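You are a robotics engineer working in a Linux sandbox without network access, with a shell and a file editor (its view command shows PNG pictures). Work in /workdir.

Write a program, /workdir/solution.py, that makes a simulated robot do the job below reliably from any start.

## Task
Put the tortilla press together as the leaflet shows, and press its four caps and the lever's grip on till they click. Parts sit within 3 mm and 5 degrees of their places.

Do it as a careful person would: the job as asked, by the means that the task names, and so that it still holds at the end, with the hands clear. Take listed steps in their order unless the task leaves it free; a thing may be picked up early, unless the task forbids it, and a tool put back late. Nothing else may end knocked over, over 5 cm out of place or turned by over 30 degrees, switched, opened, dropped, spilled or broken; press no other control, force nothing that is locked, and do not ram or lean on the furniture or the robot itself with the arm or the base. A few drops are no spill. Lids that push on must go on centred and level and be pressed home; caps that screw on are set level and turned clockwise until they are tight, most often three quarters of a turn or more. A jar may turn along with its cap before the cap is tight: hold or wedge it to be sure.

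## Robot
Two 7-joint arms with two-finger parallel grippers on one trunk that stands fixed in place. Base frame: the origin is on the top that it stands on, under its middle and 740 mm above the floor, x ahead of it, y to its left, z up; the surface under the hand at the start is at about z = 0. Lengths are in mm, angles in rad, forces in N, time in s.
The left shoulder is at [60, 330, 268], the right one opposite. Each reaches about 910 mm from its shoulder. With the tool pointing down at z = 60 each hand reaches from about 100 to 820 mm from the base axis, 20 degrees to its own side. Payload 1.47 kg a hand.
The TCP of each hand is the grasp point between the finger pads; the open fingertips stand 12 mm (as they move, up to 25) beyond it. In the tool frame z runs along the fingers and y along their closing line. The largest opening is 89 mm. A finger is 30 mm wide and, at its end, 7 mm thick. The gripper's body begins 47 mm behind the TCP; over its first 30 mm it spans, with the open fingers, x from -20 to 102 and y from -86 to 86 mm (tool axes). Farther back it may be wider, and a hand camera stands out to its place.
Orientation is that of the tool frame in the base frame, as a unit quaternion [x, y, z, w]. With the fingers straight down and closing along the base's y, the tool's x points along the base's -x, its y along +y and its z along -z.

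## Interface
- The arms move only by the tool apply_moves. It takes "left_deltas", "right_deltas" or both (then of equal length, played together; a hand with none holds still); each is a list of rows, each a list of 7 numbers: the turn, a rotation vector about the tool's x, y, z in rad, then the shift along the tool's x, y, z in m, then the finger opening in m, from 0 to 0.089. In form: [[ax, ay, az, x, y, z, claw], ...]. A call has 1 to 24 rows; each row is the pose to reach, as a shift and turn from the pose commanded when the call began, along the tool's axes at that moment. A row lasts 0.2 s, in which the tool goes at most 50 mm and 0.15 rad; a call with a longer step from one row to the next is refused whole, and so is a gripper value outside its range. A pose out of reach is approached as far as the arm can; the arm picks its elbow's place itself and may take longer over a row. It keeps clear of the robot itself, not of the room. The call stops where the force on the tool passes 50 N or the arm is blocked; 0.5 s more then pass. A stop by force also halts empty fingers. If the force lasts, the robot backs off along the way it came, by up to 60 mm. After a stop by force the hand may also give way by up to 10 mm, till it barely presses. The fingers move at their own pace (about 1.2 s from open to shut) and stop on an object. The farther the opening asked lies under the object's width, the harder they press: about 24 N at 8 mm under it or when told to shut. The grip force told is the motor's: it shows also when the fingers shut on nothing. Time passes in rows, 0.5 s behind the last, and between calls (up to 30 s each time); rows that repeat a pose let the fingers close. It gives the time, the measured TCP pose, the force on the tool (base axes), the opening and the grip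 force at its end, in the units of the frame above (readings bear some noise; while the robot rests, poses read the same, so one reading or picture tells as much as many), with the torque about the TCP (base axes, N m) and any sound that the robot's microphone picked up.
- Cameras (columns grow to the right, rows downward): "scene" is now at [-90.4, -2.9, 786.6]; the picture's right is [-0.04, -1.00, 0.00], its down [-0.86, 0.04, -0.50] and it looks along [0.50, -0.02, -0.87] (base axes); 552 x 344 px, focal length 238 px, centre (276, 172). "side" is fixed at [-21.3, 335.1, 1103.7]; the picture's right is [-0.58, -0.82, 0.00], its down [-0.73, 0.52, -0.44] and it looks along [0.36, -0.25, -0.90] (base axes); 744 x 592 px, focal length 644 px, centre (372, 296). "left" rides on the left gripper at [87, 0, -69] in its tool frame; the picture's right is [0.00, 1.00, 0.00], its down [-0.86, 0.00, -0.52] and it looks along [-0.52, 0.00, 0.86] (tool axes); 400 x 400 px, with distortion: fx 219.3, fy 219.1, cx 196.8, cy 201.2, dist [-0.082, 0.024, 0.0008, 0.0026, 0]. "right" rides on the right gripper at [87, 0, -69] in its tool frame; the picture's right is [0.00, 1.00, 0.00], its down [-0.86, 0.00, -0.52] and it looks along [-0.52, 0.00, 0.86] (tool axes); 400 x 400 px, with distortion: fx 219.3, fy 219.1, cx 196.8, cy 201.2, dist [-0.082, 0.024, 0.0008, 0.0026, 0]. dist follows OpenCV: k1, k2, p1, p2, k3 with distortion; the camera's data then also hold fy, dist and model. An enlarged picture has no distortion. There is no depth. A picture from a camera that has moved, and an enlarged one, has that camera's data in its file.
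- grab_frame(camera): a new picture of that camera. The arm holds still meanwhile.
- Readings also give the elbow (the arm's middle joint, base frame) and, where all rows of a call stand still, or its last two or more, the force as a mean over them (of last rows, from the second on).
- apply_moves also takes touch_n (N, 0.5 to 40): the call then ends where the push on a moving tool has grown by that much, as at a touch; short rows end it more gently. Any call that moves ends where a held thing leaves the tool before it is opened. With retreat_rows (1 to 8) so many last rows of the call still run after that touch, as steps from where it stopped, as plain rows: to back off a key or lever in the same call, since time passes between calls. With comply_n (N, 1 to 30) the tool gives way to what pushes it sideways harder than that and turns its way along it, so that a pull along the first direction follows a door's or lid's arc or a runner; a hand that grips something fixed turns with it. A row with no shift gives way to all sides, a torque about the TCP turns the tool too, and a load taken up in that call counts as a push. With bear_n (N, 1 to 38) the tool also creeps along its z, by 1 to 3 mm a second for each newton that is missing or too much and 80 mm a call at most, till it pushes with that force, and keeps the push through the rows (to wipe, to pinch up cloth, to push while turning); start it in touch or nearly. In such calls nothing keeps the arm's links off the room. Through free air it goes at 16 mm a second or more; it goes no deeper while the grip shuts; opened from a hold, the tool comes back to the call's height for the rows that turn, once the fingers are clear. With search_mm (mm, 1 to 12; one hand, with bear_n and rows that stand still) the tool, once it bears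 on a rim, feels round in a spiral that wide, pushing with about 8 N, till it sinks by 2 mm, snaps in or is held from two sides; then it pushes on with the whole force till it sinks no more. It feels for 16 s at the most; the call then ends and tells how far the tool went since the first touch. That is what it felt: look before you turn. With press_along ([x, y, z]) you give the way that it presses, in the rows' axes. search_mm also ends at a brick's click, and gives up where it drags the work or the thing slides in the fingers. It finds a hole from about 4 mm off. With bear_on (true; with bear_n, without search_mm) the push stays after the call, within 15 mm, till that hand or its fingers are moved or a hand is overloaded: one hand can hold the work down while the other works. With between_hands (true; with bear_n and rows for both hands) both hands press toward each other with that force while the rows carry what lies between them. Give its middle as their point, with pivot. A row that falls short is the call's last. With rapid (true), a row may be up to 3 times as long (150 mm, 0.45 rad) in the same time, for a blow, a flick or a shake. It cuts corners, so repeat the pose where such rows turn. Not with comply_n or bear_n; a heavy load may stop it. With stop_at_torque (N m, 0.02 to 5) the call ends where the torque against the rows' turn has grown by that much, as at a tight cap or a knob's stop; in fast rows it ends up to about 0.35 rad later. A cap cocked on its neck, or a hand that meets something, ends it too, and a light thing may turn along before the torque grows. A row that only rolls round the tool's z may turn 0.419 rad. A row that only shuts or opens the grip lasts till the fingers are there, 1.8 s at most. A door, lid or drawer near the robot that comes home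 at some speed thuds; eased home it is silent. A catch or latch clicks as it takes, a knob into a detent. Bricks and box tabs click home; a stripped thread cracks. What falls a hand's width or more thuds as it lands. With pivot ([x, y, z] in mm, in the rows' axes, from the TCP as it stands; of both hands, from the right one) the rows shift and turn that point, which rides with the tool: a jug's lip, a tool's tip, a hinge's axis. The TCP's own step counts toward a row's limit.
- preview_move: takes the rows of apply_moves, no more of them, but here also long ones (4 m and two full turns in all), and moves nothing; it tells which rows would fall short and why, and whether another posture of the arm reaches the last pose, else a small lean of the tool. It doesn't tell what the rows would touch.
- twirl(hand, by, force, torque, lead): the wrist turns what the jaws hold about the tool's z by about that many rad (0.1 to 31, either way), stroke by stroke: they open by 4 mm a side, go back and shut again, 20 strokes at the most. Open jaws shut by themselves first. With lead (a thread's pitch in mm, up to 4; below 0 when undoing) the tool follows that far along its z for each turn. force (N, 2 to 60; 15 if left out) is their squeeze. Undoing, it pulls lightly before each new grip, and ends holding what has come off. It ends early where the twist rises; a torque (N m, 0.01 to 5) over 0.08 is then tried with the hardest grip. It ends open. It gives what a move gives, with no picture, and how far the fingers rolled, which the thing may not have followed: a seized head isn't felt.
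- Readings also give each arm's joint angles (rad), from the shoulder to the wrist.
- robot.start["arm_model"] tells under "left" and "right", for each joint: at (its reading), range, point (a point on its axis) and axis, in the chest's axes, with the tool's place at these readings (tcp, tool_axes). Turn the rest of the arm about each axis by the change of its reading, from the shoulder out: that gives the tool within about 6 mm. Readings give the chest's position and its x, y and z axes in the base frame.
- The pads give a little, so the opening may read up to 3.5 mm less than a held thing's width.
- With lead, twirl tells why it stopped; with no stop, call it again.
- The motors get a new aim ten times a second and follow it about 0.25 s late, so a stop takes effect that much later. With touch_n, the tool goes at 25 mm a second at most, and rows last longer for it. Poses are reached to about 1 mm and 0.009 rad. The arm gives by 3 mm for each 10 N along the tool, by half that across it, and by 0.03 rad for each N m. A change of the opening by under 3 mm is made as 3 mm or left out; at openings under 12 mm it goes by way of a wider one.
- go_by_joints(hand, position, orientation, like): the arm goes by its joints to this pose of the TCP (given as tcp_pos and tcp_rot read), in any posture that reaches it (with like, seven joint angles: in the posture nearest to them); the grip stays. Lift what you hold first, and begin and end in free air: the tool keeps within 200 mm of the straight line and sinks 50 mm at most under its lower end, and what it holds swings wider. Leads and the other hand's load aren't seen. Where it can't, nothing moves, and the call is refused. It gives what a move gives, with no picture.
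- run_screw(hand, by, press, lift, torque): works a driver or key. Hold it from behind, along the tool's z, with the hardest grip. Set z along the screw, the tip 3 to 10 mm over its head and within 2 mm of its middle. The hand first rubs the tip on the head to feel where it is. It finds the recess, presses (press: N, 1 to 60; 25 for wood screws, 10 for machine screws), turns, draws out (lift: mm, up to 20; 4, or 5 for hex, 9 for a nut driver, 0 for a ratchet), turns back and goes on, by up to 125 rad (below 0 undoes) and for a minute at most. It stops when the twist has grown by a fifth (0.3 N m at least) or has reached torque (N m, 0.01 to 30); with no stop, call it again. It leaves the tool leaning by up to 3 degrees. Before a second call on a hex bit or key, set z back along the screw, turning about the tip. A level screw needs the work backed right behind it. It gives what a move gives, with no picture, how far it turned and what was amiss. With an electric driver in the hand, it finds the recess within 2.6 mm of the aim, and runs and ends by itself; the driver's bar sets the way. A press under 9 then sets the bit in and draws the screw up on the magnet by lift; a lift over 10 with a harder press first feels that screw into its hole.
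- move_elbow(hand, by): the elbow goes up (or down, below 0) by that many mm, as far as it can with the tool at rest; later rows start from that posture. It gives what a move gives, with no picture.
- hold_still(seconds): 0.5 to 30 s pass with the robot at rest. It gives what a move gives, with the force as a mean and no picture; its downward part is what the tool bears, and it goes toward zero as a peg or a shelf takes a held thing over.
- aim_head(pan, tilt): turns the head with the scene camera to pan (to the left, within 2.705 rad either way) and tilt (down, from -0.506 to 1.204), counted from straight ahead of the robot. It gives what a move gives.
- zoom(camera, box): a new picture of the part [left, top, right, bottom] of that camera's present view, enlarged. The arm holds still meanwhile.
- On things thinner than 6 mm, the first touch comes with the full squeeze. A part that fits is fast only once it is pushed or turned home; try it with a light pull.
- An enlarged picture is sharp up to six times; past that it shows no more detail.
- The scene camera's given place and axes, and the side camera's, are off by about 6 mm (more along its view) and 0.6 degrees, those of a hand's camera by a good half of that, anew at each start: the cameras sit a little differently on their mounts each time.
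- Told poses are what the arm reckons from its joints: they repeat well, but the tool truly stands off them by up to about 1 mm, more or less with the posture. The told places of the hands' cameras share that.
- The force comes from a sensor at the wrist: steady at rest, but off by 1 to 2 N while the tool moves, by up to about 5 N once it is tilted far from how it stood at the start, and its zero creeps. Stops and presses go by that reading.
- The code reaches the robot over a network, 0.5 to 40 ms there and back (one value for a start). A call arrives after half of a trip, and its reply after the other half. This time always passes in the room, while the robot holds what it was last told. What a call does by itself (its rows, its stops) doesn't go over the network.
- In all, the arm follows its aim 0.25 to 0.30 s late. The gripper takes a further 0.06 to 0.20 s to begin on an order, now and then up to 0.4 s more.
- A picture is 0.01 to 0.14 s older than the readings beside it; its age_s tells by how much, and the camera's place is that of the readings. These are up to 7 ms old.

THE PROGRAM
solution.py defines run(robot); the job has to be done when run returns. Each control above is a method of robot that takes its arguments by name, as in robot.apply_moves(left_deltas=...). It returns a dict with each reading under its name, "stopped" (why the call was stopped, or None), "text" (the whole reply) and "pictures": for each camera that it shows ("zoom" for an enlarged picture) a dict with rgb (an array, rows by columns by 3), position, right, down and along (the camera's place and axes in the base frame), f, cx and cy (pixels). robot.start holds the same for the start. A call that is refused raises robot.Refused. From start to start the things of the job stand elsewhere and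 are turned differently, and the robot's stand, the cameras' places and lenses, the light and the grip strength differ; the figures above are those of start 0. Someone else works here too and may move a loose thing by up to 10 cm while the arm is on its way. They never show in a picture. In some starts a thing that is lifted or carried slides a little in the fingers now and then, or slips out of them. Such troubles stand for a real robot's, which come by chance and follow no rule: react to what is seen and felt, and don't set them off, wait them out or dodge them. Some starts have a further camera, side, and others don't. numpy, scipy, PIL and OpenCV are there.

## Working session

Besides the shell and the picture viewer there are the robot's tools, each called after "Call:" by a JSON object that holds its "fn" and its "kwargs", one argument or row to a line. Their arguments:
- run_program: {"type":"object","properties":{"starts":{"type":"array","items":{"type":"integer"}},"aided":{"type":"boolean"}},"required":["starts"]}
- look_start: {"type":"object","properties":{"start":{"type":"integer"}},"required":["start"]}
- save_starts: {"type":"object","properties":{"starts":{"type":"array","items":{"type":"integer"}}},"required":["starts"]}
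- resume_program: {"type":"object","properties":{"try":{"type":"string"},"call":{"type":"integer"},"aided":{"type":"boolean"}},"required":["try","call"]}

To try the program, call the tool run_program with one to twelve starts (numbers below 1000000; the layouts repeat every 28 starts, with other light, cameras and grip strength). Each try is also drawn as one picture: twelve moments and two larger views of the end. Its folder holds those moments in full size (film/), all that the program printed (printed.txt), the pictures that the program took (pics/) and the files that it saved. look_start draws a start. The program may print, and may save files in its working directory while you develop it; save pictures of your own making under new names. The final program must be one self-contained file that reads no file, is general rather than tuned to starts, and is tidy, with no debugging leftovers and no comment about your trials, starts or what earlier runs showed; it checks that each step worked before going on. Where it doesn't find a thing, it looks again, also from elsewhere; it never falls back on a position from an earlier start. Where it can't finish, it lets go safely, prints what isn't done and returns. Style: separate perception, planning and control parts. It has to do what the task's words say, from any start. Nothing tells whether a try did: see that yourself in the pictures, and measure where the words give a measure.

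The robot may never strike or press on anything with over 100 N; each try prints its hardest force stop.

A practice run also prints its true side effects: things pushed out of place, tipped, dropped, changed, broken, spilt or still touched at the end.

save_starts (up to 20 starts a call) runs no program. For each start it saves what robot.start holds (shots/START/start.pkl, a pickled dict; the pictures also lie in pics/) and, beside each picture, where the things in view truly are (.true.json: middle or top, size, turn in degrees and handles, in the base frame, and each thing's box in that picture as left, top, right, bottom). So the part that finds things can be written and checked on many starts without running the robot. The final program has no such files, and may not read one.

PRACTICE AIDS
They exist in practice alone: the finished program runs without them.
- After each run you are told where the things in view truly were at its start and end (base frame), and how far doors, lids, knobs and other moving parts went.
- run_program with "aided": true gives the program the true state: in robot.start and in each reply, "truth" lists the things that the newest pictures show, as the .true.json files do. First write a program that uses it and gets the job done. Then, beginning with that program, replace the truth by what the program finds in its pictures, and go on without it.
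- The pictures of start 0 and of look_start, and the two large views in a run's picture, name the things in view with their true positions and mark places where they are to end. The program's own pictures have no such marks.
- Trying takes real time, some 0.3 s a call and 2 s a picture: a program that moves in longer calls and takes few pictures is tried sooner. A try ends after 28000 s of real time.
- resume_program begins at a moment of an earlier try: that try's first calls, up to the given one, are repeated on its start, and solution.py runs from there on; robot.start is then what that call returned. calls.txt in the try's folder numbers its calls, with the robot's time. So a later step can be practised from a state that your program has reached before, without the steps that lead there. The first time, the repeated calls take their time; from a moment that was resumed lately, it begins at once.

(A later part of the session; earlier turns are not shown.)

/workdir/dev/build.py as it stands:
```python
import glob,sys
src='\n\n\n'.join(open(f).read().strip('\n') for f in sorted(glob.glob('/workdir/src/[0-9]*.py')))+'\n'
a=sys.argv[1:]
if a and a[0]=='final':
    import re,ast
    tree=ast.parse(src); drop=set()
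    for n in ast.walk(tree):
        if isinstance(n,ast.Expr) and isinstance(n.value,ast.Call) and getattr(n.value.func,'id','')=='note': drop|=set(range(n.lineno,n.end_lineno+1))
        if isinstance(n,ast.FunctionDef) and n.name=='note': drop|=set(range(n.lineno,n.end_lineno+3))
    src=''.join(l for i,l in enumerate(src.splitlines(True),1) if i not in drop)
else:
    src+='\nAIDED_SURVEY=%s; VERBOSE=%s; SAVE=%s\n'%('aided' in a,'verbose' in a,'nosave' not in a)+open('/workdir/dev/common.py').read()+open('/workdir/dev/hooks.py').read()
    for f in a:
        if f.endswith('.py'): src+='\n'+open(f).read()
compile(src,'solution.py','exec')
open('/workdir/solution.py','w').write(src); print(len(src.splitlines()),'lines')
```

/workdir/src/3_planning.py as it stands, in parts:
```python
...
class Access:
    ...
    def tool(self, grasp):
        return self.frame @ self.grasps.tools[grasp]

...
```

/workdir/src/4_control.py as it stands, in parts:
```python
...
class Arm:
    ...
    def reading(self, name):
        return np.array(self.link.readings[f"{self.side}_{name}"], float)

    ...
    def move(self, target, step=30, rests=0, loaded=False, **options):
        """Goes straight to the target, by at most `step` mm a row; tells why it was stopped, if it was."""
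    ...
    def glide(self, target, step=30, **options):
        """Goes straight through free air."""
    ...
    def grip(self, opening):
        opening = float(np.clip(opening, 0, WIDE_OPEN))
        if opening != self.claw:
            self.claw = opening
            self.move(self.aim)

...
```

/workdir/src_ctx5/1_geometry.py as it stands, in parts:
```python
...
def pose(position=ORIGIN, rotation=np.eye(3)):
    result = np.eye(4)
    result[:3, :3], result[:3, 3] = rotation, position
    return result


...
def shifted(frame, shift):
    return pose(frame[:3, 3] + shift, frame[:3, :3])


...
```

Call:
{"fn": "run_program", "kwargs": {
  "starts": [73,75,87,88,89,91,94,95],
  "aided": true
}}

```text
start 73: the program ran to its end; ended at 536 s after 329 calls; force stops 0; side effects: none; picture: runs/023_start73/film.png
truly, at the start (base frame, mm): press base middle [321.0, 89.0, 61.0], turned -90.0 degrees; thickness pin middle [96.0, -39.0, 14.0], turned -129.0 degrees; press leaf middle [332.0, 327.0, 31.0], turned 0.0 degrees; wear block middle [451.0, 70.0, 23.0], turned -82.0 degrees; press lever middle [318.0, -111.0, 36.0], turned 0.0 degrees; post cap middle [97.0, 55.0, 7.0], turned -37.0 degrees; post cap middle [178.0, 327.0, 19.0], turned 137.0 degrees; post cap middle [128.0, -180.0, 13.0], turned 52.0 degrees; post cap middle [166.0, 51.0, 19.0], turned -32.0 degrees; lever grip middle [293.0, -250.0, 18.0], turned 27.0 degrees; press board middle [301.0, 101.0, 14.0], turned -90.0 degrees; leaflet middle [572.0, 382.0, 133.0], turned -90.0 degrees
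truly, at the end (base frame, mm): press base middle [321.0, 89.0, 61.0], turned -90.0 degrees; thickness pin middle [23.0, 49.0, 8.0], turned -124.0 degrees; press leaf middle [332.0, 327.0, 31.0], turned 0.0 degrees; wear block middle [451.0, 70.0, 23.0], turned -82.0 degrees; press lever middle [318.0, -111.0, 36.0], turned 0.0 degrees; post cap middle [97.0, 55.0, 7.0], turned -37.0 degrees; post cap middle [178.0, 327.0, 19.0], turned 137.0 degrees; post cap middle [128.0, -180.0, 13.0], turned 52.0 degrees; post cap middle [166.0, 51.0, 19.0], turned -32.0 degrees; lever grip middle [293.0, -250.0, 18.0], turned 27.0 degrees; press board middle [301.0, 101.0, 14.0], turned -90.0 degrees
t290 c171 v33 SETBACK the pin has moved
t465 c281 v47 SETBACK the pin is not to be seen where it seemed to be
t536 c325 v56 SETBACK the pin is not to be seen where it seemed to be
t536 c325 v56 SETBACK there is no free way for the left arm
t536 c325 v56 SETBACK there is no free way for the left arm
t536 c325 v56 SETBACK there is no free way for the left arm
t536 c325 v56 SETBACK there is no free way for the left arm
t536 c325 v56 SETBACK there is no free way for the left arm
t536 c325 v56 SETBACK there is no free way for the left arm
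t536 c325 v56 SETBACK there is no free way for the left arm
t536 c325 v56 SETBACK there is no free way for the left arm
t536 c325 v56 SETBACK there is no free way for the left arm
t536 c325 v56 SETBACK there is no free way for the left arm
t536 c325 v56 SETBACK there is no free way for the left arm
t536 c325 v56 SETBACK there is no free way for the left arm
t536 c325 v56 SETBACK there is no free way for the left arm
Not done: thickness pin (there is no free way for the left arm); Not done: leaf (not begun); Not done: cap 1 on the short posts (not begun); Not done: cap 2 on the short posts (not begun); Not done: wear block (not begun); Not done: lever (not begun); Not done: cap 1 on the tall posts (not begun); Not done: cap 2 on the tall posts (not begun); Not done: grip (not begun)

start 75: the program ran to its end; ended at 1416 s after 939 calls; force stops 0; side effects: none; picture: runs/023_start75/film.png
truly, at the start (base frame, mm): press base middle [372.0, -21.0, 61.0], turned -90.0 degrees; thickness pin middle [214.0, -352.0, 14.0], turned 25.0 degrees; press leaf middle [383.0, 218.0, 31.0], turned 0.0 degrees; wear block middle [410.0, -372.0, 11.0], turned 62.0 degrees; press lever middle [369.0, -220.0, 36.0], turned 0.0 degrees; post cap middle [157.0, -35.0, 7.0], turned 100.0 degrees; post cap middle [174.0, -100.0, 7.0], turned 155.0 degrees; post cap middle [150.0, 155.0, 7.0], turned 167.0 degrees; post cap middle [141.0, 102.0, 7.0], turned -162.0 degrees; lever grip middle [490.0, -341.0, 16.0], turned -176.0 degrees; press board middle [352.0, -8.0, 14.0], turned -90.0 degrees; leaflet middle [622.0, 282.0, 133.0], turned -90.0 degrees
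truly, at the end (base frame, mm): press base middle [373.0, -20.0, 61.0], turned -90.0 degrees; thickness pin middle [372.0, -104.0, 43.0], turned 166.0 degrees; press leaf middle [373.0, -8.0, 65.0], turned -90.0 degrees; wear block middle [373.0, -17.0, 74.0], turned -90.0 degrees; press lever middle [373.0, -10.0, 101.0], turned -90.0 degrees; post cap middle [343.0, -128.0, 108.0], turned -12.0 degrees; post cap middle [403.0, -128.0, 108.0], turned 66.0 degrees; post cap middle [412.0, 85.0, 76.0], turned 18.0 degrees; post cap middle [332.0, 85.0, 76.0], turned -132.0 degrees; lever grip middle [374.0, 102.0, 117.0], turned -29.0 degrees
t235 c150 v31 SETBACK the right arm was stopped on its way (stopped (right hand): the held thing left the tool; the commanded pose i
t578 c375 v62 SETBACK the right arm did not get through (stopped in row 4 (right hand): the held thing left the tool; the commanded 
t1181 c783 v122 SETBACK the grip is not to be seen where it seemed to be
The press is put together.

start 87: the program ran to its end; ended at 766 s after 529 calls; force stops 0; side effects: none; picture: runs/023_start87/film.png
truly, at the start (base frame, mm): press base middle [356.0, 93.0, 61.0], turned -90.0 degrees; thickness pin middle [156.0, -212.0, 14.0], turned -73.0 degrees; press leaf middle [380.0, 326.0, 31.0], turned 0.0 degrees; wear block middle [342.0, -283.0, 11.0], turned -81.0 degrees; press lever middle [365.0, -112.0, 36.0], turned 0.0 degrees; post cap middle [144.0, 82.0, 7.0], turned 54.0 degrees; post cap middle [231.0, 214.0, 19.0], turned -151.0 degrees; post cap middle [248.0, 275.0, 19.0], turned -176.0 degrees; post cap middle [204.0, -267.0, 7.0], turned -73.0 degrees; lever grip middle [361.0, -195.0, 30.0], turned 87.0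 degrees; press board middle [349.0, 100.0, 14.0], turned -90.0 degrees; leaflet middle [629.0, 386.0, 133.0], turned -91.0 degrees
truly, at the end (base frame, mm): press base middle [356.0, 94.0, 61.0], turned -90.0 degrees; thickness pin middle [356.0, 11.0, 43.0], turned 34.0 degrees; press leaf middle [357.0, 106.0, 65.0], turned -90.0 degrees; wear block middle [358.0, 97.0, 74.0], turned 90.0 degrees; press lever middle [356.0, 104.0, 101.0], turned -89.0 degrees; post cap middle [387.0, -14.0, 108.0], turned 84.0 degrees; post cap middle [395.0, 199.0, 76.0], turned 119.0 degrees; post cap middle [315.0, 199.0, 76.0], turned 94.0 degrees; post cap middle [327.0, -14.0, 108.0], turned 85.0 degrees; lever grip middle [355.0, 216.0, 117.0], turned -3.0 degrees
The press is put together.

start 88: the program ran to its end; ended at 1118 s after 852 calls; force stops 0; side effects: none; picture: runs/023_start88/film.png
truly, at the start (base frame, mm): press base middle [372.0, -120.0, 61.0], turned -90.0 degrees; thickness pin middle [157.0, -296.0, 14.0], turned -161.0 degrees; press leaf middle [383.0, 118.0, 31.0], turned 0.0 degrees; wear block middle [337.0, -427.0, 19.0], turned -95.0 degrees; press lever middle [369.0, -320.0, 36.0], turned 0.0 degrees; post cap middle [168.0, -345.0, 7.0], turned 30.0 degrees; post cap middle [158.0, -258.0, 7.0], turned 91.0 degrees; post cap middle [152.0, -99.0, 7.0], turned -95.0 degrees; post cap middle [213.0, 47.0, 19.0], turned 109.0 degrees; lever grip middle [511.0, -95.0, 30.0], turned 130.0 degrees; press board middle [352.0, -108.0, 14.0], turned -90.0 degrees; leaflet middle [627.0, 186.0, 133.0], turned -89.0 degrees
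truly, at the end (base frame, mm): press base middle [373.0, -120.0, 61.0], turned -90.0 degrees; thickness pin middle [373.0, -203.0, 43.0], turned 129.0 degrees; press leaf middle [374.0, -108.0, 65.0], turned -90.0 degrees; wear block middle [374.0, -117.0, 74.0], turned 90.0 degrees; press lever middle [373.0, -110.0, 101.0], turned -90.0 degrees; post cap middle [343.0, -228.0, 108.0], turned 120.0 degrees; post cap middle [403.0, -228.0, 108.0], turned 113.0 degrees; post cap middle [333.0, -15.0, 76.0], turned 175.0 degrees; post cap middle [413.0, -15.0, 76.0], turned -95.0 degrees; lever grip middle [374.0, 2.0, 117.0], turned -26.0 degrees
truly, parts that move: brown carton back top flap turns from 90 (shut) to 0 (open) degrees: 0 at the start, 0 to 0 on the way, 0 at the end; brown carton back wall turns from 90 (shut) to 0 (open) degrees: 178 at the start, 178 to 178 on the way, 178 at the end; brown carton back bottom flap turns from 90 (shut) to 0 (open) degrees: 0 at the start, 0 to 0 on the way, 0 at the end; brown carton left top flap turns from 90 (shut) to 0 (open) degrees: 0 at the start, 0 to 0 on the way, 0 at the end
t168 c122 v27 SETBACK the right arm cannot reach the place
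t243 c190 v37 SETBACK the right arm cannot reach the place
t851 c632 v97 SETBACK the right arm cannot reach the place
t903 c680 v103 SETBACK the left arm cannot reach the place
The press is put together.

start 89: the program ran to its end; ended at 876 s after 574 calls; force stops 0; side effects: none; picture: runs/023_start89/film.png
truly, at the start (base frame, mm): press base middle [372.0, -120.0, 61.0], turned -90.0 degrees; thickness pin middle [157.0, -212.0, 14.0], turned -71.0 degrees; press leaf middle [383.0, 118.0, 31.0], turned 0.0 degrees; wear block middle [364.0, -465.0, 11.0], turned 14.0 degrees; press lever middle [369.0, -320.0, 36.0], turned 0.0 degrees; post cap middle [148.0, -116.0, 7.0], turned -70.0 degrees; post cap middle [239.0, 123.0, 19.0], turned -149.0 degrees; post cap middle [206.0, -195.0, 19.0], turned 90.0 degrees; post cap middle [166.0, -15.0, 7.0], turned 88.0 degrees; lever grip middle [315.0, -399.0, 30.0], turned 131.0 degrees; press board middle [352.0, -108.0, 14.0], turned -90.0 degrees; leaflet middle [622.0, 182.0, 133.0], turned -90.0 degrees
truly, at the end (base frame, mm): press base middle [373.0, -120.0, 61.0], turned -90.0 degrees; thickness pin middle [372.0, -203.0, 43.0], turned -54.0 degrees; press leaf middle [373.0, -109.0, 65.0], turned -90.0 degrees; wear block middle [374.0, -118.0, 74.0], turned -90.0 degrees; press lever middle [374.0, -110.0, 101.0], turned -90.0 degrees; post cap middle [333.0, -15.0, 76.0], turned 72.0 degrees; post cap middle [343.0, -228.0, 108.0], turned 163.0 degrees; post cap middle [403.0, -228.0, 108.0], turned 165.0 degrees; post cap middle [413.0, -15.0, 76.0], turned -62.0 degrees; lever grip middle [374.0, 2.0, 117.0], turned 17.0 degrees
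The press is put together.

start 91: the program ran to its end; ended at 746 s after 494 calls; force stops 0; side effects: none; picture: runs/023_start91/film.png
truly, at the start (base frame, mm): press base middle [372.0, -20.0, 61.0], turned -90.0 degrees; thickness pin middle [147.0, -57.0, 14.0], turned 123.0 degrees; press leaf middle [383.0, 218.0, 31.0], turned 0.0 degrees; wear block middle [466.0, -362.0, 11.0], turned 58.0 degrees; press lever middle [369.0, -220.0, 36.0], turned 0.0 degrees; post cap middle [184.0, 55.0, 15.0], turned 171.0 degrees; post cap middle [194.0, 148.0, 19.0], turned 87.0 degrees; post cap middle [195.0, -90.0, 19.0], turned 171.0 degrees; post cap middle [130.0, 16.0, 7.0], turned 35.0 degrees; lever grip middle [324.0, -325.0, 18.0], turned -110.0 degrees; leaflet middle [622.0, 282.0, 133.0], turned -90.0 degrees; press board middle [352.0, -8.0, 14.0], turned -90.0 degrees
truly, at the end (base frame, mm): press base middle [373.0, -20.0, 61.0], turned -90.0 degrees; thickness pin middle [373.0, -102.0, 43.0], turned -79.0 degrees; press leaf middle [373.0, -9.0, 65.0], turned -90.0 degrees; wear block middle [374.0, -17.0, 74.0], turned -90.0 degrees; press lever middle [374.0, -10.0, 101.0], turned -90.0 degrees; post cap middle [332.0, 85.0, 76.0], turned 22.0 degrees; post cap middle [412.0, 85.0, 76.0], turned -3.0 degrees; post cap middle [403.0, -128.0, 108.0], turned 81.0 degrees; post cap middle [343.0, -128.0, 108.0], turned -115.0 degrees; lever grip middle [374.0, 102.0, 117.0], turned -76.0 degrees
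The press is put together.

start 94: the program ran to its end; ended at 896 s after 620 calls; force stops 0; side effects: none; picture: runs/023_start94/film.png
truly, at the start (base frame, mm): press base middle [372.0, 80.0, 61.0], turned -90.0 degrees; thickness pin middle [162.0, -188.0, 14.0], turned -123.0 degrees; press leaf middle [383.0, 318.0, 31.0], turned 0.0 degrees; wear block middle [504.0, 43.0, 23.0], turned 58.0 degrees; press lever middle [369.0, -120.0, 36.0], turned 0.0 degrees; post cap middle [176.0, 120.0, 7.0], turned -113.0 degrees; post cap middle [147.0, 63.0, 7.0], turned -145.0 degrees; post cap middle [165.0, -35.0, 7.0], turned 134.0 degrees; post cap middle [230.0, -43.0, 19.0], turned 139.0 degrees; lever grip middle [465.0, -229.0, 18.0], turned 84.0 degrees; leaflet middle [631.0, 396.0, 133.0], turned -91.0 degrees; press board middle [352.0, 92.0, 14.0], turned -90.0 degrees
truly, at the end (base frame, mm): press base middle [373.0, 80.0, 61.0], turned -90.0 degrees; thickness pin middle [373.0, -3.0, 43.0], turned -133.0 degrees; press leaf middle [373.0, 91.0, 65.0], turned -90.0 degrees; wear block middle [374.0, 81.0, 74.0], turned 90.0 degrees; press lever middle [374.0, 90.0, 101.0], turned -90.0 degrees; post cap middle [413.0, 185.0, 76.0], turned 156.0 degrees; post cap middle [333.0, 185.0, 76.0], turned 125.0 degrees; post cap middle [343.0, -28.0, 108.0], turned 22.0 degrees; post cap middle [403.0, -28.0, 108.0], turned 50.0 degrees; lever grip middle [374.0, 202.0, 117.0], turned -76.0 degrees
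t158 c104 v22 SETBACK the pin has slipped out
t206 c141 v27 SETBACK the left arm did not get through (stopped in row 4 (left hand): the held thing left the tool; the commanded po
t434 c309 v50 SETBACK the left arm did not get through (stopped in row 4 (left hand): the held thing left the tool; the commanded po
t720 c505 v77 SETBACK the right arm was stopped on its way (stopped (right hand): the held thing left the tool; the commanded pose i
The press is put together.

start 95: the program ran to its end; ended at 964 s after 665 calls; force stops 0; side effects: none; picture: runs/023_start95/film.png
truly, at the start (base frame, mm): press base middle [313.0, -89.0, 61.0], turned -89.0 degrees; thickness pin middle [175.0, -208.0, 26.0], turned 76.0 degrees; press leaf middle [322.0, 150.0, 31.0], turned 1.0 degrees; wear block middle [276.0, -357.0, 23.0], turned 1.0 degrees; press lever middle [313.0, -289.0, 36.0], turned 1.0 degrees; post cap middle [141.0, 24.0, 19.0], turned 10.0 degrees; post cap middle [174.0, 153.0, 19.0], turned 27.0 degrees; post cap middle [126.0, -79.0, 15.0], turned -103.0 degrees; post cap middle [124.0, 73.0, 15.0], turned 107.0 degrees; lever grip middle [322.0, -433.0, 18.0], turned -174.0 degrees; press board middle [293.0, -77.0, 14.0], turned -89.0 degrees; leaflet middle [572.0, 232.0, 133.0], turned -90.0 degrees
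truly, at the end (base frame, mm): press base middle [314.0, -89.0, 61.0], turned -89.0 degrees; thickness pin middle [315.0, -171.0, 43.0], turned -99.0 degrees; press leaf middle [314.0, -78.0, 65.0], turned -89.0 degrees; wear block middle [315.0, -87.0, 74.0], turned 91.0 degrees; press lever middle [314.0, -79.0, 101.0], turned -89.0 degrees; post cap middle [353.0, 17.0, 76.0], turned -116.0 degrees; post cap middle [273.0, 16.0, 76.0], turned -62.0 degrees; post cap middle [345.0, -196.0, 108.0], turned 13.0 degrees; post cap middle [285.0, -197.0, 108.0], turned -120.0 degrees; lever grip middle [313.0, 33.0, 117.0], turned 75.0 degrees
t165 c108 v25 SETBACK the left arm did not get through (stopped in row 4 (left hand): the held thing left the tool; the commanded po
t572 c392 v64 SETBACK the right arm did not get through (stopped in row 4 (right hand): the held thing left the tool; the commanded 
t687 c469 v75 SETBACK the right arm did not get through (stopped in row 4 (right hand): the held thing left the tool; the commanded 
t793 c546 v84 SETBACK the right arm did not get through (stopped in row 4 (right hand): the held thing left the tool; the commanded 
The press is put together.
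```

```bash
cd /workdir; cat dev/lg.sh; dev/lg.sh 023_start73 60 540 | cut -c1-190 | head -70
```

```text
#!/bin/bash
# lg.sh RUN T0 T1 [width]
awk -v a=$2 -v b=$3 '{t=substr($1,2)+0} /^t[0-9]/ && t>=a && t<=b' /workdir/runs/$1/log.txt | grep -vE " (bear|furniture|head|anchor) " | sed -E 's/ +/ /g; s/\[ /[/g; s/ yaw [-0-9.]+ tilt 0\.[0-9]@[-0-9]+/ up/; s/stopped//g' | cut -c1-${4:-150}
t70 c47 v12 calibrate [base c[321.5 88. 63. ] up sh 0.57 sc 2705] [-1.2 -1.8 -2.5][0.1 -0.2 -0. ] [0.58, 0.51, 0.57, 0.53, 0.67, 0.58]
t74 c56 v12 large [base c[313.3 88.8 66.3] up sh 0.59 sc 1054]
t74 c56 v12 large [leaf c[331.9 326.5 30.9] up sh 0.48 sc 205]
t89 c62 v14 examine [leaf c[332.5 326.9 30.6] up sh 0.58 sc 641]
t89 c62 v14 large [lever c[319.7 -110.4 36.2] up sh 0.39 sc -22]
t105 c69 v16 examine [lever c[317.6 -111.4 37.1] up sh 0.64 sc 565]
t105 c69 v16 spot [cap c[131. -183.3 7. ] yaw 60.7 tilt 21.2@137 sh 0.76 sc 53]
t105 c69 v16 spot [cap c[98. 53.6 6.8] yaw 0.0 tilt 5.6@-83 sh 0.78 sc 64]
t105 c69 v16 spot [cap c[167.2 50.3 17.9] yaw 0.0 tilt 3.5@-80 sh 0.86 sc 68]
t105 c69 v16 spot [pin c[94.5 -40. 13.5] yaw 0.1 tilt 4.9@177 sh 0.61 sc 27]
t115 c75 v18 examine [pin c[96.5 -39. 14.5] yaw -0.0 tilt 179.8@-164 sh 0.90 sc 172]
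t115 c75 v18 spot [block c[453.9 70.4 20.5] yaw 99.7 tilt 1.3@-62 sh 0.83 sc 115]
t115 c75 v18 spot [grip c[294.8 -250.6 18. ] yaw 0.1 tilt 5.6@137 sh 0.65 sc 41]
t124 c81 v20 examine [grip c[292.6 -250.3 18.4] up sh 0.90 sc 162]
t135 c88 v22 spot [cap c[178.3 327.4 17.7] yaw 0.0 tilt 2.3@-60 sh 0.68 sc 42]
t145 c95 v24 examine [pin c[96.8 -38.8 14.7] yaw 0.0 tilt 179.9@-153 sh 0.89 sc 169]
t145 c95 v24 plan pin c[96.8 -38.8 14.7] yaw 0.0 tilt 179.9@-153 cost 9.4 left pick [106.4 -41.2 31.3] lean 45 place [168.6 133.6 42.6] lean 15 open 3
t164 c103 v25 before pick [pin c[96.1 -39.3 14.7] yaw 165.8 tilt 179.9@-161 sh 0.83 sc 77] [-0.7 -0.5 -0. ]
t169 c106 v25 picked 16.00 [0.8 -0.3 0.4][0. 0.1 0. ]
t182 c114 v26 hold [pin c[161.9 140.7 54.3] yaw -44.5 tilt 120.2@135 sh 0.88 sc 38] [-0.2 -0. 0.5][-0. 0.2 -0. ]
t186 c116 v26 lowered True 0.41 [0.3 0. -0.1]
t189 c118 v26 STEP thickness pin
t197 c126 v28 examine [pin c[165.8 136.6 19.7] yaw 42.2 tilt 89.6@133 sh 0.82 sc 141]
t197 c126 v28 slow plan 35.38
t197 c126 v28 plan pin c[165.8 136.6 19.7] yaw 42.2 tilt 89.6@133 cost 2.6 right pick [163.8 138.7 39.3] lean 0 place [480. -198.7 27.5] lean 0 open 3
t237 c134 v29 before pick [pin c[166.5 137.1 19.7] yaw 132.6 tilt 89.6@133 sh 0.91 sc 86] [0.7 0.5 0. ]
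t243 c137 v29 picked 15.60 [-0.1 0. -0.2][-0.1 0.1 0.1]
t255 c145 v30 hold [pin c[482.6 -198.7 37.9] yaw 128.9 tilt 89.7@-180 sh 0.84 sc 51] [-0.2 -0.3 -0.1][0. -0.4 -0.1]
t259 c147 v30 lowered True -0.06 [-0.5 0. -0.5]
t262 c149 v30 STEP thickness pin
t273 c162 v32 examine [pin c[484. -198.4 8.4] yaw 155.0 tilt 89.4@-180 sh 0.83 sc 144]
t273 c162 v32 plan pin c[484. -198.4 8.4] yaw 155.0 tilt 89.4@-180 cost 12.5 left pick [466.5 -198.5 29.2] lean 59 place [483.3 -258. 31.3] lean 30 op
t290 c171 v33 before pick [pin c[484. -198.4 8.4] yaw -179.8 tilt 89.4@-180 sh 0.06 sc -50] [0. 0. 0.]
t290 c171 v33 SETBACK the pin has moved
t290 c171 v33 STEP thickness pin
t298 c182 v33 follow base [base c[321.5 88. 63. ] up sh 0.60 sc 1069] [0. -0. -0.]
t298 c182 v33 large [leaf c[331.9 326.5 30.9] up sh 0.48 sc 212]
t298 c182 v33 large [lever c[319.7 -110.4 36.1] up sh 0.39 sc -25]
t298 c182 v33 spot [cap c[131.1 -183.3 6.9] yaw 1.9 tilt 21.0@137 sh 0.76 sc 51]
t298 c182 v33 spot [cap c[98. 53.7 6.8] yaw 0.1 tilt 5.9@-80 sh 0.78 sc 64]
t298 c182 v33 spot [cap c[167.2 50.3 17.9] yaw -0.0 tilt 2.6@-85 sh 0.88 sc 69]
t298 c182 v33 spot [cap c[177.6 319.2 18. ] yaw 38.2 tilt 72.3@146 sh 0.28 sc -17]
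t314 c189 v35 examine [cap c[178.1 327.3 19.1] up sh 0.96 sc 189]
t314 c189 v35 spot [pin c[554.1 -157.6 13.5] yaw -89.3 tilt 94.0@-165 sh 0.53 sc 19]
t334 c198 v37 examine [pin c[555.4 -160.7 8.9] yaw -75.4 tilt 90.1@-165 sh 0.89 sc 144]
t334 c198 v37 spot [block c[453.9 70.4 20.6] yaw 99.7 tilt 1.4@-64 sh 0.84 sc 118]
t334 c198 v37 spot [grip c[294.8 -250.6 18. ] yaw 0.1 tilt 4.9@144 sh 0.61 sc 34]
t353 c209 v39 examine [pin c[555.6 -160.8 9.3] yaw -75.2 tilt 90.1@-165 sh 0.88 sc 142]
t353 c209 v39 plan pin c[555.6 -160.8 9.3] yaw -75.2 tilt 90.1@-165 cost 11.5 left pick [534.5 -166.4 28.8] lean 60 place [483.3 -259.1 35.4] lean 30 
t369 c218 v40 before pick [pin c[555.3 -159.4 9.3] yaw 15.0 tilt 90.1@-165 sh 0.78 sc 56] [-0.3 1.4 -0. ]
t376 c222 v40 picked 15.60 [-0. -0.4 -0.5][-0.1 -0. 0.1]
t392 c231 v41 hold [pin c[483.6 -278.7 43. ] up sh 0.83 sc 40] [-0.4 -0. 0.3][0.1 -0.6 -0. ]
t396 c234 v41 lowered True 0.46 [-0.2 0.5 0.2]
t399 c236 v41 STEP thickness pin
t411 c244 v43 examine [pin c[483. -279.2 14. ] up sh 0.93 sc 142]
t411 c244 v43 plan pin c[483. -279.2 14. ] up cost 2.8 right pick [483.1 -279.2 45.5] lean 0 place [321.8 5.6 81.8] lean 0 open 32 True
t422 c252 v44 before pick [pin c[483.5 -279.6 14. ] up sh 0.90 sc 69] [0.5 -0.4 -0. ]
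t427 c255 v44 picked 15.60 [-0.6 -0.5 -0.2][0.2 0.2 0.3]
t439 c263 v45 hold [pin c[320.8 5.7 70.6] up sh 0.79 sc 33] [-0. -0.1 0.1][-0.1 0.2 0. ]
t443 c265 v45 lowered True 4.08 [-0.8 -0.5 0.5]
t444 c266 v45 lowered True 4.28 [-1. -0.6 0.4]
t454 c272 v45 touch False -4.90
t456 c273 v45 STEP thickness pin
t465 c281 v47 examine [pin c[312.3 3.5 31.7] yaw -118.2 tilt 45.2@27 sh 0.47 sc 4]
t465 c281 v47 SETBACK the pin is not to be seen where it seemed to be
t465 c281 v47 STEP thickness pin
t472 c291 v47 follow base [base c[321.7 88. 62.9] up sh 0.59 sc 1048] [0.2 -0.1 -0.1]
t472 c291 v47 large [leaf c[332. 326.6 30.9] up sh 0.48 sc 221]
t472 c291 v47 large [lever c[319.7 -110.4 36.2] up sh 0.39 sc -14]
t472 c291 v47 spot [cap c[131.1 -183.3 7. ] yaw 60.6 tilt 21.1@137 sh 0.74 sc 48]
```

```bash
cd /workdir && dev/lg.sh 023_start73 473 536 200 | grep -v "spot \[\(cap\|block\|grip\)" | head -12; awk '$1>=264 && $1<=272' runs/023_start73/replies.txt | sed -E 's/left_[a-z_ ]+: (\[[^]]*\]|[-0-9.]+) \|//g; s/(right_joint angles|right_elbow|chest [a-z]+|right_tcp_rot|right_ft_torque|head pan, tilt): \[[^|]*\|?//g' | cut -c1-330; ls runs/023_start73 | tr '\n' ' ' | cut -c1-300; ls runs/023_start73/film; sed -n 262,273p runs/023_start73/calls.txt | cut -c1-200
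```

```text
t488 c298 v49 examine [cap c[178. 327.6 18.6] up sh 0.97 sc 190]
t498 c304 v51 examine [pin c[317. 13.3 29. ] yaw 57.0 tilt 151.6@121 sh 0.49 sc 6]
t515 c314 v53 spot [pin c[28.7 58. 13.5] yaw -12.6 tilt 58.7@63 sh 0.50 sc 14]
t533 c322 v55 examine [pin c[23.1 48.9 7.8] yaw 56.0 tilt 89.9@146 sh 0.77 sc 116]
t536 c325 v56 SETBACK the pin is not to be seen where it seemed to be
t536 c325 v56 STEP thickness pin
t536 c325 v56 SETBACK there is no free way for the left arm
t536 c325 v56 STEP thickness pin
t536 c325 v56 SETBACK there is no free way for the left arm
t536 c325 v56 STEP thickness pin
t536 c325 v56 SETBACK there is no free way for the left arm
t536 c325 v56 STEP thickness pin
264 apply_moves t: 440.2 |         right_tcp_pos: [322.2, 6.4, 91.3] |  right_force: [-0.6, 0.0, -1.0] |  right_grip_width: 15.6 | right_grasp_force: 23.4 |   right joints allow a turn about the tool's z of: [2.094, -4.014] |   
265 apply_moves t: 442.7 |         right_tcp_pos: [322.3, 6.1, 78.6] |  right_force: [-0.8, -0.5, 0.5] |  right_grip_width: 15.6 | right_grasp_force: 23.6 |   right joints allow a turn about the tool's z of: [2.094, -4.014] |    stopped in row 10 (right hand): the force on the tool changed by as much as was asked; the commanded 
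266 apply_moves t: 444.2 |         right_tcp_pos: [322.4, 6.4, 78.8] |  right_force: [-1.0, -0.6, 0.4] |  right_grip_width: 15.6 | right_grasp_force: 23.6 |   right joints allow a turn about the tool's z of: [2.094, -4.014] |    stopped in row 4 (right hand): the force on the tool changed by as much as was asked; the commanded p
267 apply_moves t: 444.9 |         right_tcp_pos: [322.2, 6.2, 79.8] |  right_force: [-0.8, 0.1, -1.2] |  right_grip_width: 15.6 | right_grasp_force: 23.3 |   right joints allow a turn about the tool's z of: [2.094, -4.014] |   
268 apply_moves t: 446.1 |          right_tcp_pos: [322.2, 6.2, 79.7] |  right_force: [-0.6, 0.1, -0.9] | right_mean force: [-0.78, 0.1, -0.94] |  right_grip_width: 27.6 | right_grasp_force: 0.1 |   right joints allow a turn about the tool's z of: [2.094, -4.014] |   
269 apply_moves t: 447.7 |         right_tcp_pos: [322.4, 6.4, 120.5] |  right_force: [-0.6, 0.1, -1.1] |  right_grip_width: 27.6 | right_grasp_force: 0.0 |   right joints allow a turn about the tool's z of: [2.094, -3.84] |   
270 apply_moves t: 449.7 |          right_tcp_pos: [322.3, 6.4, 120.1] |  right_force: [-0.7, 0.1, -1.1] | right_mean force: [-0.71, 0.11, -1.11] |  right_grip_width: 0.0 | right_grasp_force: 22.5 |   right joints allow a turn about the tool's z of: [2.094, -3.84] |   
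271 apply_moves t: 451.5 |         right_tcp_pos: [321.1, 6.5, 96.2] |  right_force: [-0.6, 0.0, -0.9] |  right_grip_width: 0.0 | right_grasp_force: 22.6 |   right joints allow a turn about the tool's z of: [2.094, -4.014] |   
272 apply_moves t: 454.3 |         right_tcp_pos: [321.4, 6.2, 76.7] |  right_force: [-0.7, 0.0, -0.8] |  right_grip_width: 0.0 | right_grasp_force: 22.7 |   right joints allow a turn about the tool's z of: [2.094, -4.014] |   
calls.txt film film.png fit001_v0_furniture.jpg fit002_v0_furniture.jpg fit003_v0_large.jpg fit004_v6_calibrate.jpg fit005_v12_calibrate.jpg fit006_v12_large.jpg fit007_v12_furniture.jpg fit008_v12_furniture.jpg fit009_v12_large.jpg fit010_v14_examine.jpg fit011_v14_large.jpg fit012_v16_examine.jpg 
00_0s.png
01_22s.png
02_50s.png
03_74s.png
04_104s.png
05_134s.png
06_177s.png
07_241s.png
08_298s.png
09_369s.png
10_461s.png
11_536s.png
262 438.6 s hold_still
263 438.6 s zoom
264 440.2 s apply_moves
265 442.7 s apply_moves
266 444.2 s apply_moves
267 444.9 s apply_moves
268 446.1 s apply_moves
269 447.7 s apply_moves
270 449.7 s apply_moves
271 451.5 s apply_moves
272 454.3 s apply_moves
273 456.0 s apply_moves
```

```bash
cd /workdir && cat > dev/x6.py <<'EOF'
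def main(job):
    arm=job.pilot.arms['right']; arm.claw=6.0
    pics=[]
    def show(tag):
        r=job.link("zoom",camera="right",box=[140,130,260,250]); pics.append(r['pictures']['zoom']['rgb'])
        r2=job.link("grab_frame",camera="scene")
        print(tag,arm.tool[:3,3],arm.opening,[(t.get('middle')) for t in r2.get('truth',[]) if 'pin' in str(t.get('name'))])
    show('start')
    arm.move(shifted(arm.aim,1.5*Z)); show('lifted')
    arm.grip(28); show('opened')
    job.link("hold_still",seconds=2); show('waited')
    arm.glide(shifted(arm.aim,40*Z),10); show('up')
    cv2.imwrite('seq.png',np.hstack([cv2.resize(p,(300,300)) for p in pics])[...,::-1])
EOF
python dev/build.py nosave dev/x6.py
```

```text
2190 lines
```

Call:
{"fn": "resume_program", "kwargs": {
  "try": "023_start73",
  "call": 266,
  "aided": true
}}

```text
start 73: the program ran to its end; ended at 450 s after 14 calls; force stops 0; side effects: none; picture: runs/024_start73/film.png
truly, at the start (base frame, mm): press base middle [321.0, 89.0, 61.0], turned -90.0 degrees; thickness pin middle [96.0, -39.0, 14.0], turned -129.0 degrees; press leaf middle [332.0, 327.0, 31.0], turned 0.0 degrees; wear block middle [451.0, 70.0, 23.0], turned -82.0 degrees; press lever middle [318.0, -111.0, 36.0], turned 0.0 degrees; post cap middle [97.0, 55.0, 7.0], turned -37.0 degrees; post cap middle [178.0, 327.0, 19.0], turned 137.0 degrees; post cap middle [128.0, -180.0, 13.0], turned 52.0 degrees; post cap middle [166.0, 51.0, 19.0], turned -32.0 degrees; lever grip middle [293.0, -250.0, 18.0], turned 27.0 degrees; press board middle [301.0, 101.0, 14.0], turned -90.0 degrees; leaflet middle [572.0, 382.0, 133.0], turned -90.0 degrees
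truly, at the end (base frame, mm): press base middle [321.0, 89.0, 61.0], turned -90.0 degrees; thickness pin middle [321.0, 7.0, 43.0], turned -100.0 degrees; press leaf middle [332.0, 327.0, 31.0], turned 0.0 degrees; wear block middle [451.0, 70.0, 23.0], turned -82.0 degrees; press lever middle [318.0, -111.0, 36.0], turned 0.0 degrees; post cap middle [97.0, 55.0, 7.0], turned -37.0 degrees; post cap middle [178.0, 327.0, 19.0], turned 137.0 degrees; post cap middle [128.0, -180.0, 13.0], turned 52.0 degrees; post cap middle [166.0, 51.0, 19.0], turned -32.0 degrees; lever grip middle [293.0, -250.0, 18.0], turned 27.0 degrees; press board middle [301.0, 101.0, 14.0], turned -90.0 degrees; leaflet middle [572.0, 382.0, 133.0], turned -90.0 degrees
start [322.    6.7  79.2] 15.6 [None]
lifted [322.1   6.6  80.1] 15.6 [None]
opened [321.8   6.5  80. ] 27.6 [None]
waited [321.8   6.5  80. ] 27.6 [None]
up [322.1   6.2 120.5] 27.6 [None]
```

```bash
cd /workdir && cat > dev/x6.py <<'EOF'
def main(job):
    r2=job.link("grab_frame",camera="scene")
EOF
python dev/build.py nosave dev/x6.py
```

```text
2179 lines
```

Call:
{"fn": "resume_program", "kwargs": {
  "try": "023_start73",
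  "call": 269,
  "aided": true
}}

```text
start 73: the program ran to its end; ended at 448 s after 1 calls; force stops 0; side effects: none; picture: runs/025_start73/film.png
truly, at the start (base frame, mm): press base middle [321.0, 89.0, 61.0], turned -90.0 degrees; thickness pin middle [96.0, -39.0, 14.0], turned -129.0 degrees; press leaf middle [332.0, 327.0, 31.0], turned 0.0 degrees; wear block middle [451.0, 70.0, 23.0], turned -82.0 degrees; press lever middle [318.0, -111.0, 36.0], turned 0.0 degrees; post cap middle [97.0, 55.0, 7.0], turned -37.0 degrees; post cap middle [178.0, 327.0, 19.0], turned 137.0 degrees; post cap middle [128.0, -180.0, 13.0], turned 52.0 degrees; post cap middle [166.0, 51.0, 19.0], turned -32.0 degrees; lever grip middle [293.0, -250.0, 18.0], turned 27.0 degrees; press board middle [301.0, 101.0, 14.0], turned -90.0 degrees; leaflet middle [572.0, 382.0, 133.0], turned -90.0 degrees
truly, at the end (base frame, mm): press base middle [321.0, 89.0, 61.0], turned -90.0 degrees; thickness pin middle [321.0, 6.0, 43.0], turned -100.0 degrees; press leaf middle [332.0, 327.0, 31.0], turned 0.0 degrees; wear block middle [451.0, 70.0, 23.0], turned -82.0 degrees; press lever middle [318.0, -111.0, 36.0], turned 0.0 degrees; post cap middle [97.0, 55.0, 7.0], turned -37.0 degrees; post cap middle [178.0, 327.0, 19.0], turned 137.0 degrees; post cap middle [128.0, -180.0, 13.0], turned 52.0 degrees; post cap middle [166.0, 51.0, 19.0], turned -32.0 degrees; lever grip middle [293.0, -250.0, 18.0], turned 27.0 degrees; press board middle [301.0, 101.0, 14.0], turned -90.0 degrees; leaflet middle [572.0, 382.0, 133.0], turned -90.0 degrees
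```

```bash
cd /workdir && cat > dev/x6.py <<'EOF'
def main(job):
    arm=job.pilot.arms['right']; arm.claw=0.0
    pics=[]
    def show(tag):
        r=job.link("grab_frame",camera="right"); pics.append(r['pictures']['right']['rgb'])
        r2=job.link("grab_frame",camera="scene")
        print(tag,arm.tool[:3,3],[str(t)[:120] for t in r2.get('truth',[]) if 'pin' in str(t)])
    show('start')
    arm.move(shifted(arm.aim,-8*Z),2); show('lower')
    job.link("hold_still",seconds=2); show('waited')
    cv2.imwrite('seq.png',np.hstack(pics)[...,::-1])
EOF
python dev/build.py nosave dev/x6.py
```

```text
2188 lines
```

Call:
{"fn": "resume_program", "kwargs": {
  "try": "023_start73",
  "call": 271,
  "aided": true
}}

```text
start 73: the program ran to its end; ended at 456 s after 8 calls; force stops 0; side effects: none; picture: runs/026_start73/film.png
truly, at the start (base frame, mm): press base middle [321.0, 89.0, 61.0], turned -90.0 degrees; thickness pin middle [96.0, -39.0, 14.0], turned -129.0 degrees; press leaf middle [332.0, 327.0, 31.0], turned 0.0 degrees; wear block middle [451.0, 70.0, 23.0], turned -82.0 degrees; press lever middle [318.0, -111.0, 36.0], turned 0.0 degrees; post cap middle [97.0, 55.0, 7.0], turned -37.0 degrees; post cap middle [178.0, 327.0, 19.0], turned 137.0 degrees; post cap middle [128.0, -180.0, 13.0], turned 52.0 degrees; post cap middle [166.0, 51.0, 19.0], turned -32.0 degrees; lever grip middle [293.0, -250.0, 18.0], turned 27.0 degrees; press board middle [301.0, 101.0, 14.0], turned -90.0 degrees; leaflet middle [572.0, 382.0, 133.0], turned -90.0 degrees
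truly, at the end (base frame, mm): press base middle [321.0, 89.0, 61.0], turned -90.0 degrees; thickness pin middle [321.0, 6.0, 43.0], turned -100.0 degrees; press leaf middle [332.0, 327.0, 31.0], turned 0.0 degrees; wear block middle [451.0, 70.0, 23.0], turned -82.0 degrees; press lever middle [318.0, -111.0, 36.0], turned 0.0 degrees; post cap middle [97.0, 55.0, 7.0], turned -37.0 degrees; post cap middle [178.0, 327.0, 19.0], turned 137.0 degrees; post cap middle [128.0, -180.0, 13.0], turned 52.0 degrees; post cap middle [166.0, 51.0, 19.0], turned -32.0 degrees; lever grip middle [293.0, -250.0, 18.0], turned 27.0 degrees; press board middle [301.0, 101.0, 14.0], turned -90.0 degrees; leaflet middle [572.0, 382.0, 133.0], turned -90.0 degrees
start [320.4   6.5  96.4] ["{'name': 'thickness pin', 'centre': [321.0, 6.0, 43.0], 'size': [16.0, 16.0, 27.0], 'yaw': -100.0, 'tilt': 0, 'foot_top_"]
lower [320.9   6.2  88.2] ["{'name': 'thickness pin', 'centre': [321.0, 6.0, 43.0], 'size': [16.0, 16.0, 27.0], 'yaw': -100.0, 'tilt': 0, 'foot_top_"]
waited [320.9   6.4  88.4] ["{'name': 'thickness pin', 'centre': [321.0, 6.0, 43.0], 'size': [16.0, 16.0, 27.0], 'yaw': -100.0, 'tilt': 0, 'foot_top_"]
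```

```bash
cd /workdir && cat > dev/x6.py <<'EOF'
def main(job):
    arm=job.pilot.arms['right']; arm.claw=0.0
    pics=[]
    def show(tag):
        r=job.link("zoom",camera="right",box=[140,130,260,250]); pics.append(cv2.resize(r['pictures']['zoom']['rgb'],(240,240)))
        r2=job.link("grab_frame",camera="scene")
        print(tag,arm.tool[:3,3],arm.reading('force'),[(t['centre'],t['tilt']) for t in r2.get('truth',[]) if 'pin' in t['name']])
    arm.aim=pose([321.4,6.3,96.4],arm.aim[:3,:3])
    arm.move(shifted(arm.aim,-13*Z),2); show('lower')
    for i in range(4):
        s=arm.move(shifted(arm.aim,-1.6*Z),2,loaded=True); show(str(s)[:20])
    cv2.imwrite('seq.png',np.hstack(pics)[...,::-1])
EOF
python dev/build.py nosave dev/x6.py
```

```text
2189 lines
```

Call:
{"fn": "resume_program", "kwargs": {
  "try": "023_start73",
  "call": 271,
  "aided": true
}}

```text
start 73: the program ran to its end; ended at 457 s after 15 calls; force stops 0; side effects: press stop is still touched; picture: runs/027_start73/film.png
truly, at the start (base frame, mm): press base middle [321.0, 89.0, 61.0], turned -90.0 degrees; thickness pin middle [96.0, -39.0, 14.0], turned -129.0 degrees; press leaf middle [332.0, 327.0, 31.0], turned 0.0 degrees; wear block middle [451.0, 70.0, 23.0], turned -82.0 degrees; press lever middle [318.0, -111.0, 36.0], turned 0.0 degrees; post cap middle [97.0, 55.0, 7.0], turned -37.0 degrees; post cap middle [178.0, 327.0, 19.0], turned 137.0 degrees; post cap middle [128.0, -180.0, 13.0], turned 52.0 degrees; post cap middle [166.0, 51.0, 19.0], turned -32.0 degrees; lever grip middle [293.0, -250.0, 18.0], turned 27.0 degrees; press board middle [301.0, 101.0, 14.0], turned -90.0 degrees; leaflet middle [572.0, 382.0, 133.0], turned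 -90.0 degrees
truly, at the end (base frame, mm): press base middle [321.0, 89.0, 61.0], turned -90.0 degrees; thickness pin middle [322.0, 7.0, 42.0], turned -100.0 degrees; press leaf middle [332.0, 327.0, 31.0], turned 0.0 degrees; wear block middle [451.0, 70.0, 23.0], turned -82.0 degrees; press lever middle [318.0, -111.0, 36.0], turned 0.0 degrees; post cap middle [97.0, 55.0, 7.0], turned -37.0 degrees; post cap middle [178.0, 327.0, 19.0], turned 137.0 degrees; post cap middle [128.0, -180.0, 13.0], turned 52.0 degrees; post cap middle [166.0, 51.0, 19.0], turned -32.0 degrees; lever grip middle [293.0, -250.0, 18.0], turned 27.0 degrees; press board middle [301.0, 101.0, 14.0], turned -90.0 degrees; leaflet middle [572.0, 382.0, 133.0], turned -90.0 degrees
lower [320.9   6.1  83.5] [-0.8  0.  -0.9] [([321.0, 6.0, 43.0], 0)]
None [321.1   6.   82.2] [-0.9 -0.1 -0.6] [([321.0, 6.0, 43.0], 0)]
None [321.    6.2  80.5] [-0.6 -0.2 -0.8] [([321.0, 6.0, 42.0], 0)]
None [321.2   6.5  80.4] [-1.7 -1.4  3.6] [([321.0, 6.0, 42.0], 0)]
None [321.4   6.7  80.4] [-2.5 -2.4  6.1] [([322.0, 7.0, 42.0], 0)]
```

```bash
cd /workdir && cat > dev/x6.py <<'EOF'
def main(job):
    for i in range(5):
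        r2=job.link("grab_frame",camera="scene")
        print([(t['centre'],t['tilt']) for t in r2.get('truth',[]) if 'pin' in t['name']])
        job.link("hold_still",seconds=0.5)
EOF
python dev/build.py nosave dev/x6.py
```

```text
2182 lines
```

Call:
{"fn": "resume_program", "kwargs": {
  "try": "023_start73",
  "call": 272,
  "aided": true
}}

```text
start 73: the program ran to its end; ended at 459 s after 10 calls; force stops 0; side effects: press stop is still touched; picture: runs/028_start73/film.png
truly, at the start (base frame, mm): press base middle [321.0, 89.0, 61.0], turned -90.0 degrees; thickness pin middle [96.0, -39.0, 14.0], turned -129.0 degrees; press leaf middle [332.0, 327.0, 31.0], turned 0.0 degrees; wear block middle [451.0, 70.0, 23.0], turned -82.0 degrees; press lever middle [318.0, -111.0, 36.0], turned 0.0 degrees; post cap middle [97.0, 55.0, 7.0], turned -37.0 degrees; post cap middle [178.0, 327.0, 19.0], turned 137.0 degrees; post cap middle [128.0, -180.0, 13.0], turned 52.0 degrees; post cap middle [166.0, 51.0, 19.0], turned -32.0 degrees; lever grip middle [293.0, -250.0, 18.0], turned 27.0 degrees; press board middle [301.0, 101.0, 14.0], turned -90.0 degrees; leaflet middle [572.0, 382.0, 133.0], turned -90.0 degrees
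truly, at the end (base frame, mm): press base middle [321.0, 89.0, 61.0], turned -90.0 degrees; thickness pin middle [321.0, 6.0, 42.0], turned -100.0 degrees; press leaf middle [332.0, 327.0, 31.0], turned 0.0 degrees; wear block middle [451.0, 70.0, 23.0], turned -82.0 degrees; press lever middle [318.0, -111.0, 36.0], turned 0.0 degrees; post cap middle [97.0, 55.0, 7.0], turned -37.0 degrees; post cap middle [178.0, 327.0, 19.0], turned 137.0 degrees; post cap middle [128.0, -180.0, 13.0], turned 52.0 degrees; post cap middle [166.0, 51.0, 19.0], turned -32.0 degrees; lever grip middle [293.0, -250.0, 18.0], turned 27.0 degrees; press board middle [301.0, 101.0, 14.0], turned -90.0 degrees; leaflet middle [572.0, 382.0, 133.0], turned -90.0 degrees
[([321.0, 6.0, 42.0], 0)]
[([321.0, 6.0, 42.0], 0)]
[([321.0, 6.0, 42.0], 0)]
[([321.0, 6.0, 42.0], 0)]
[([321.0, 6.0, 42.0], 0)]
```

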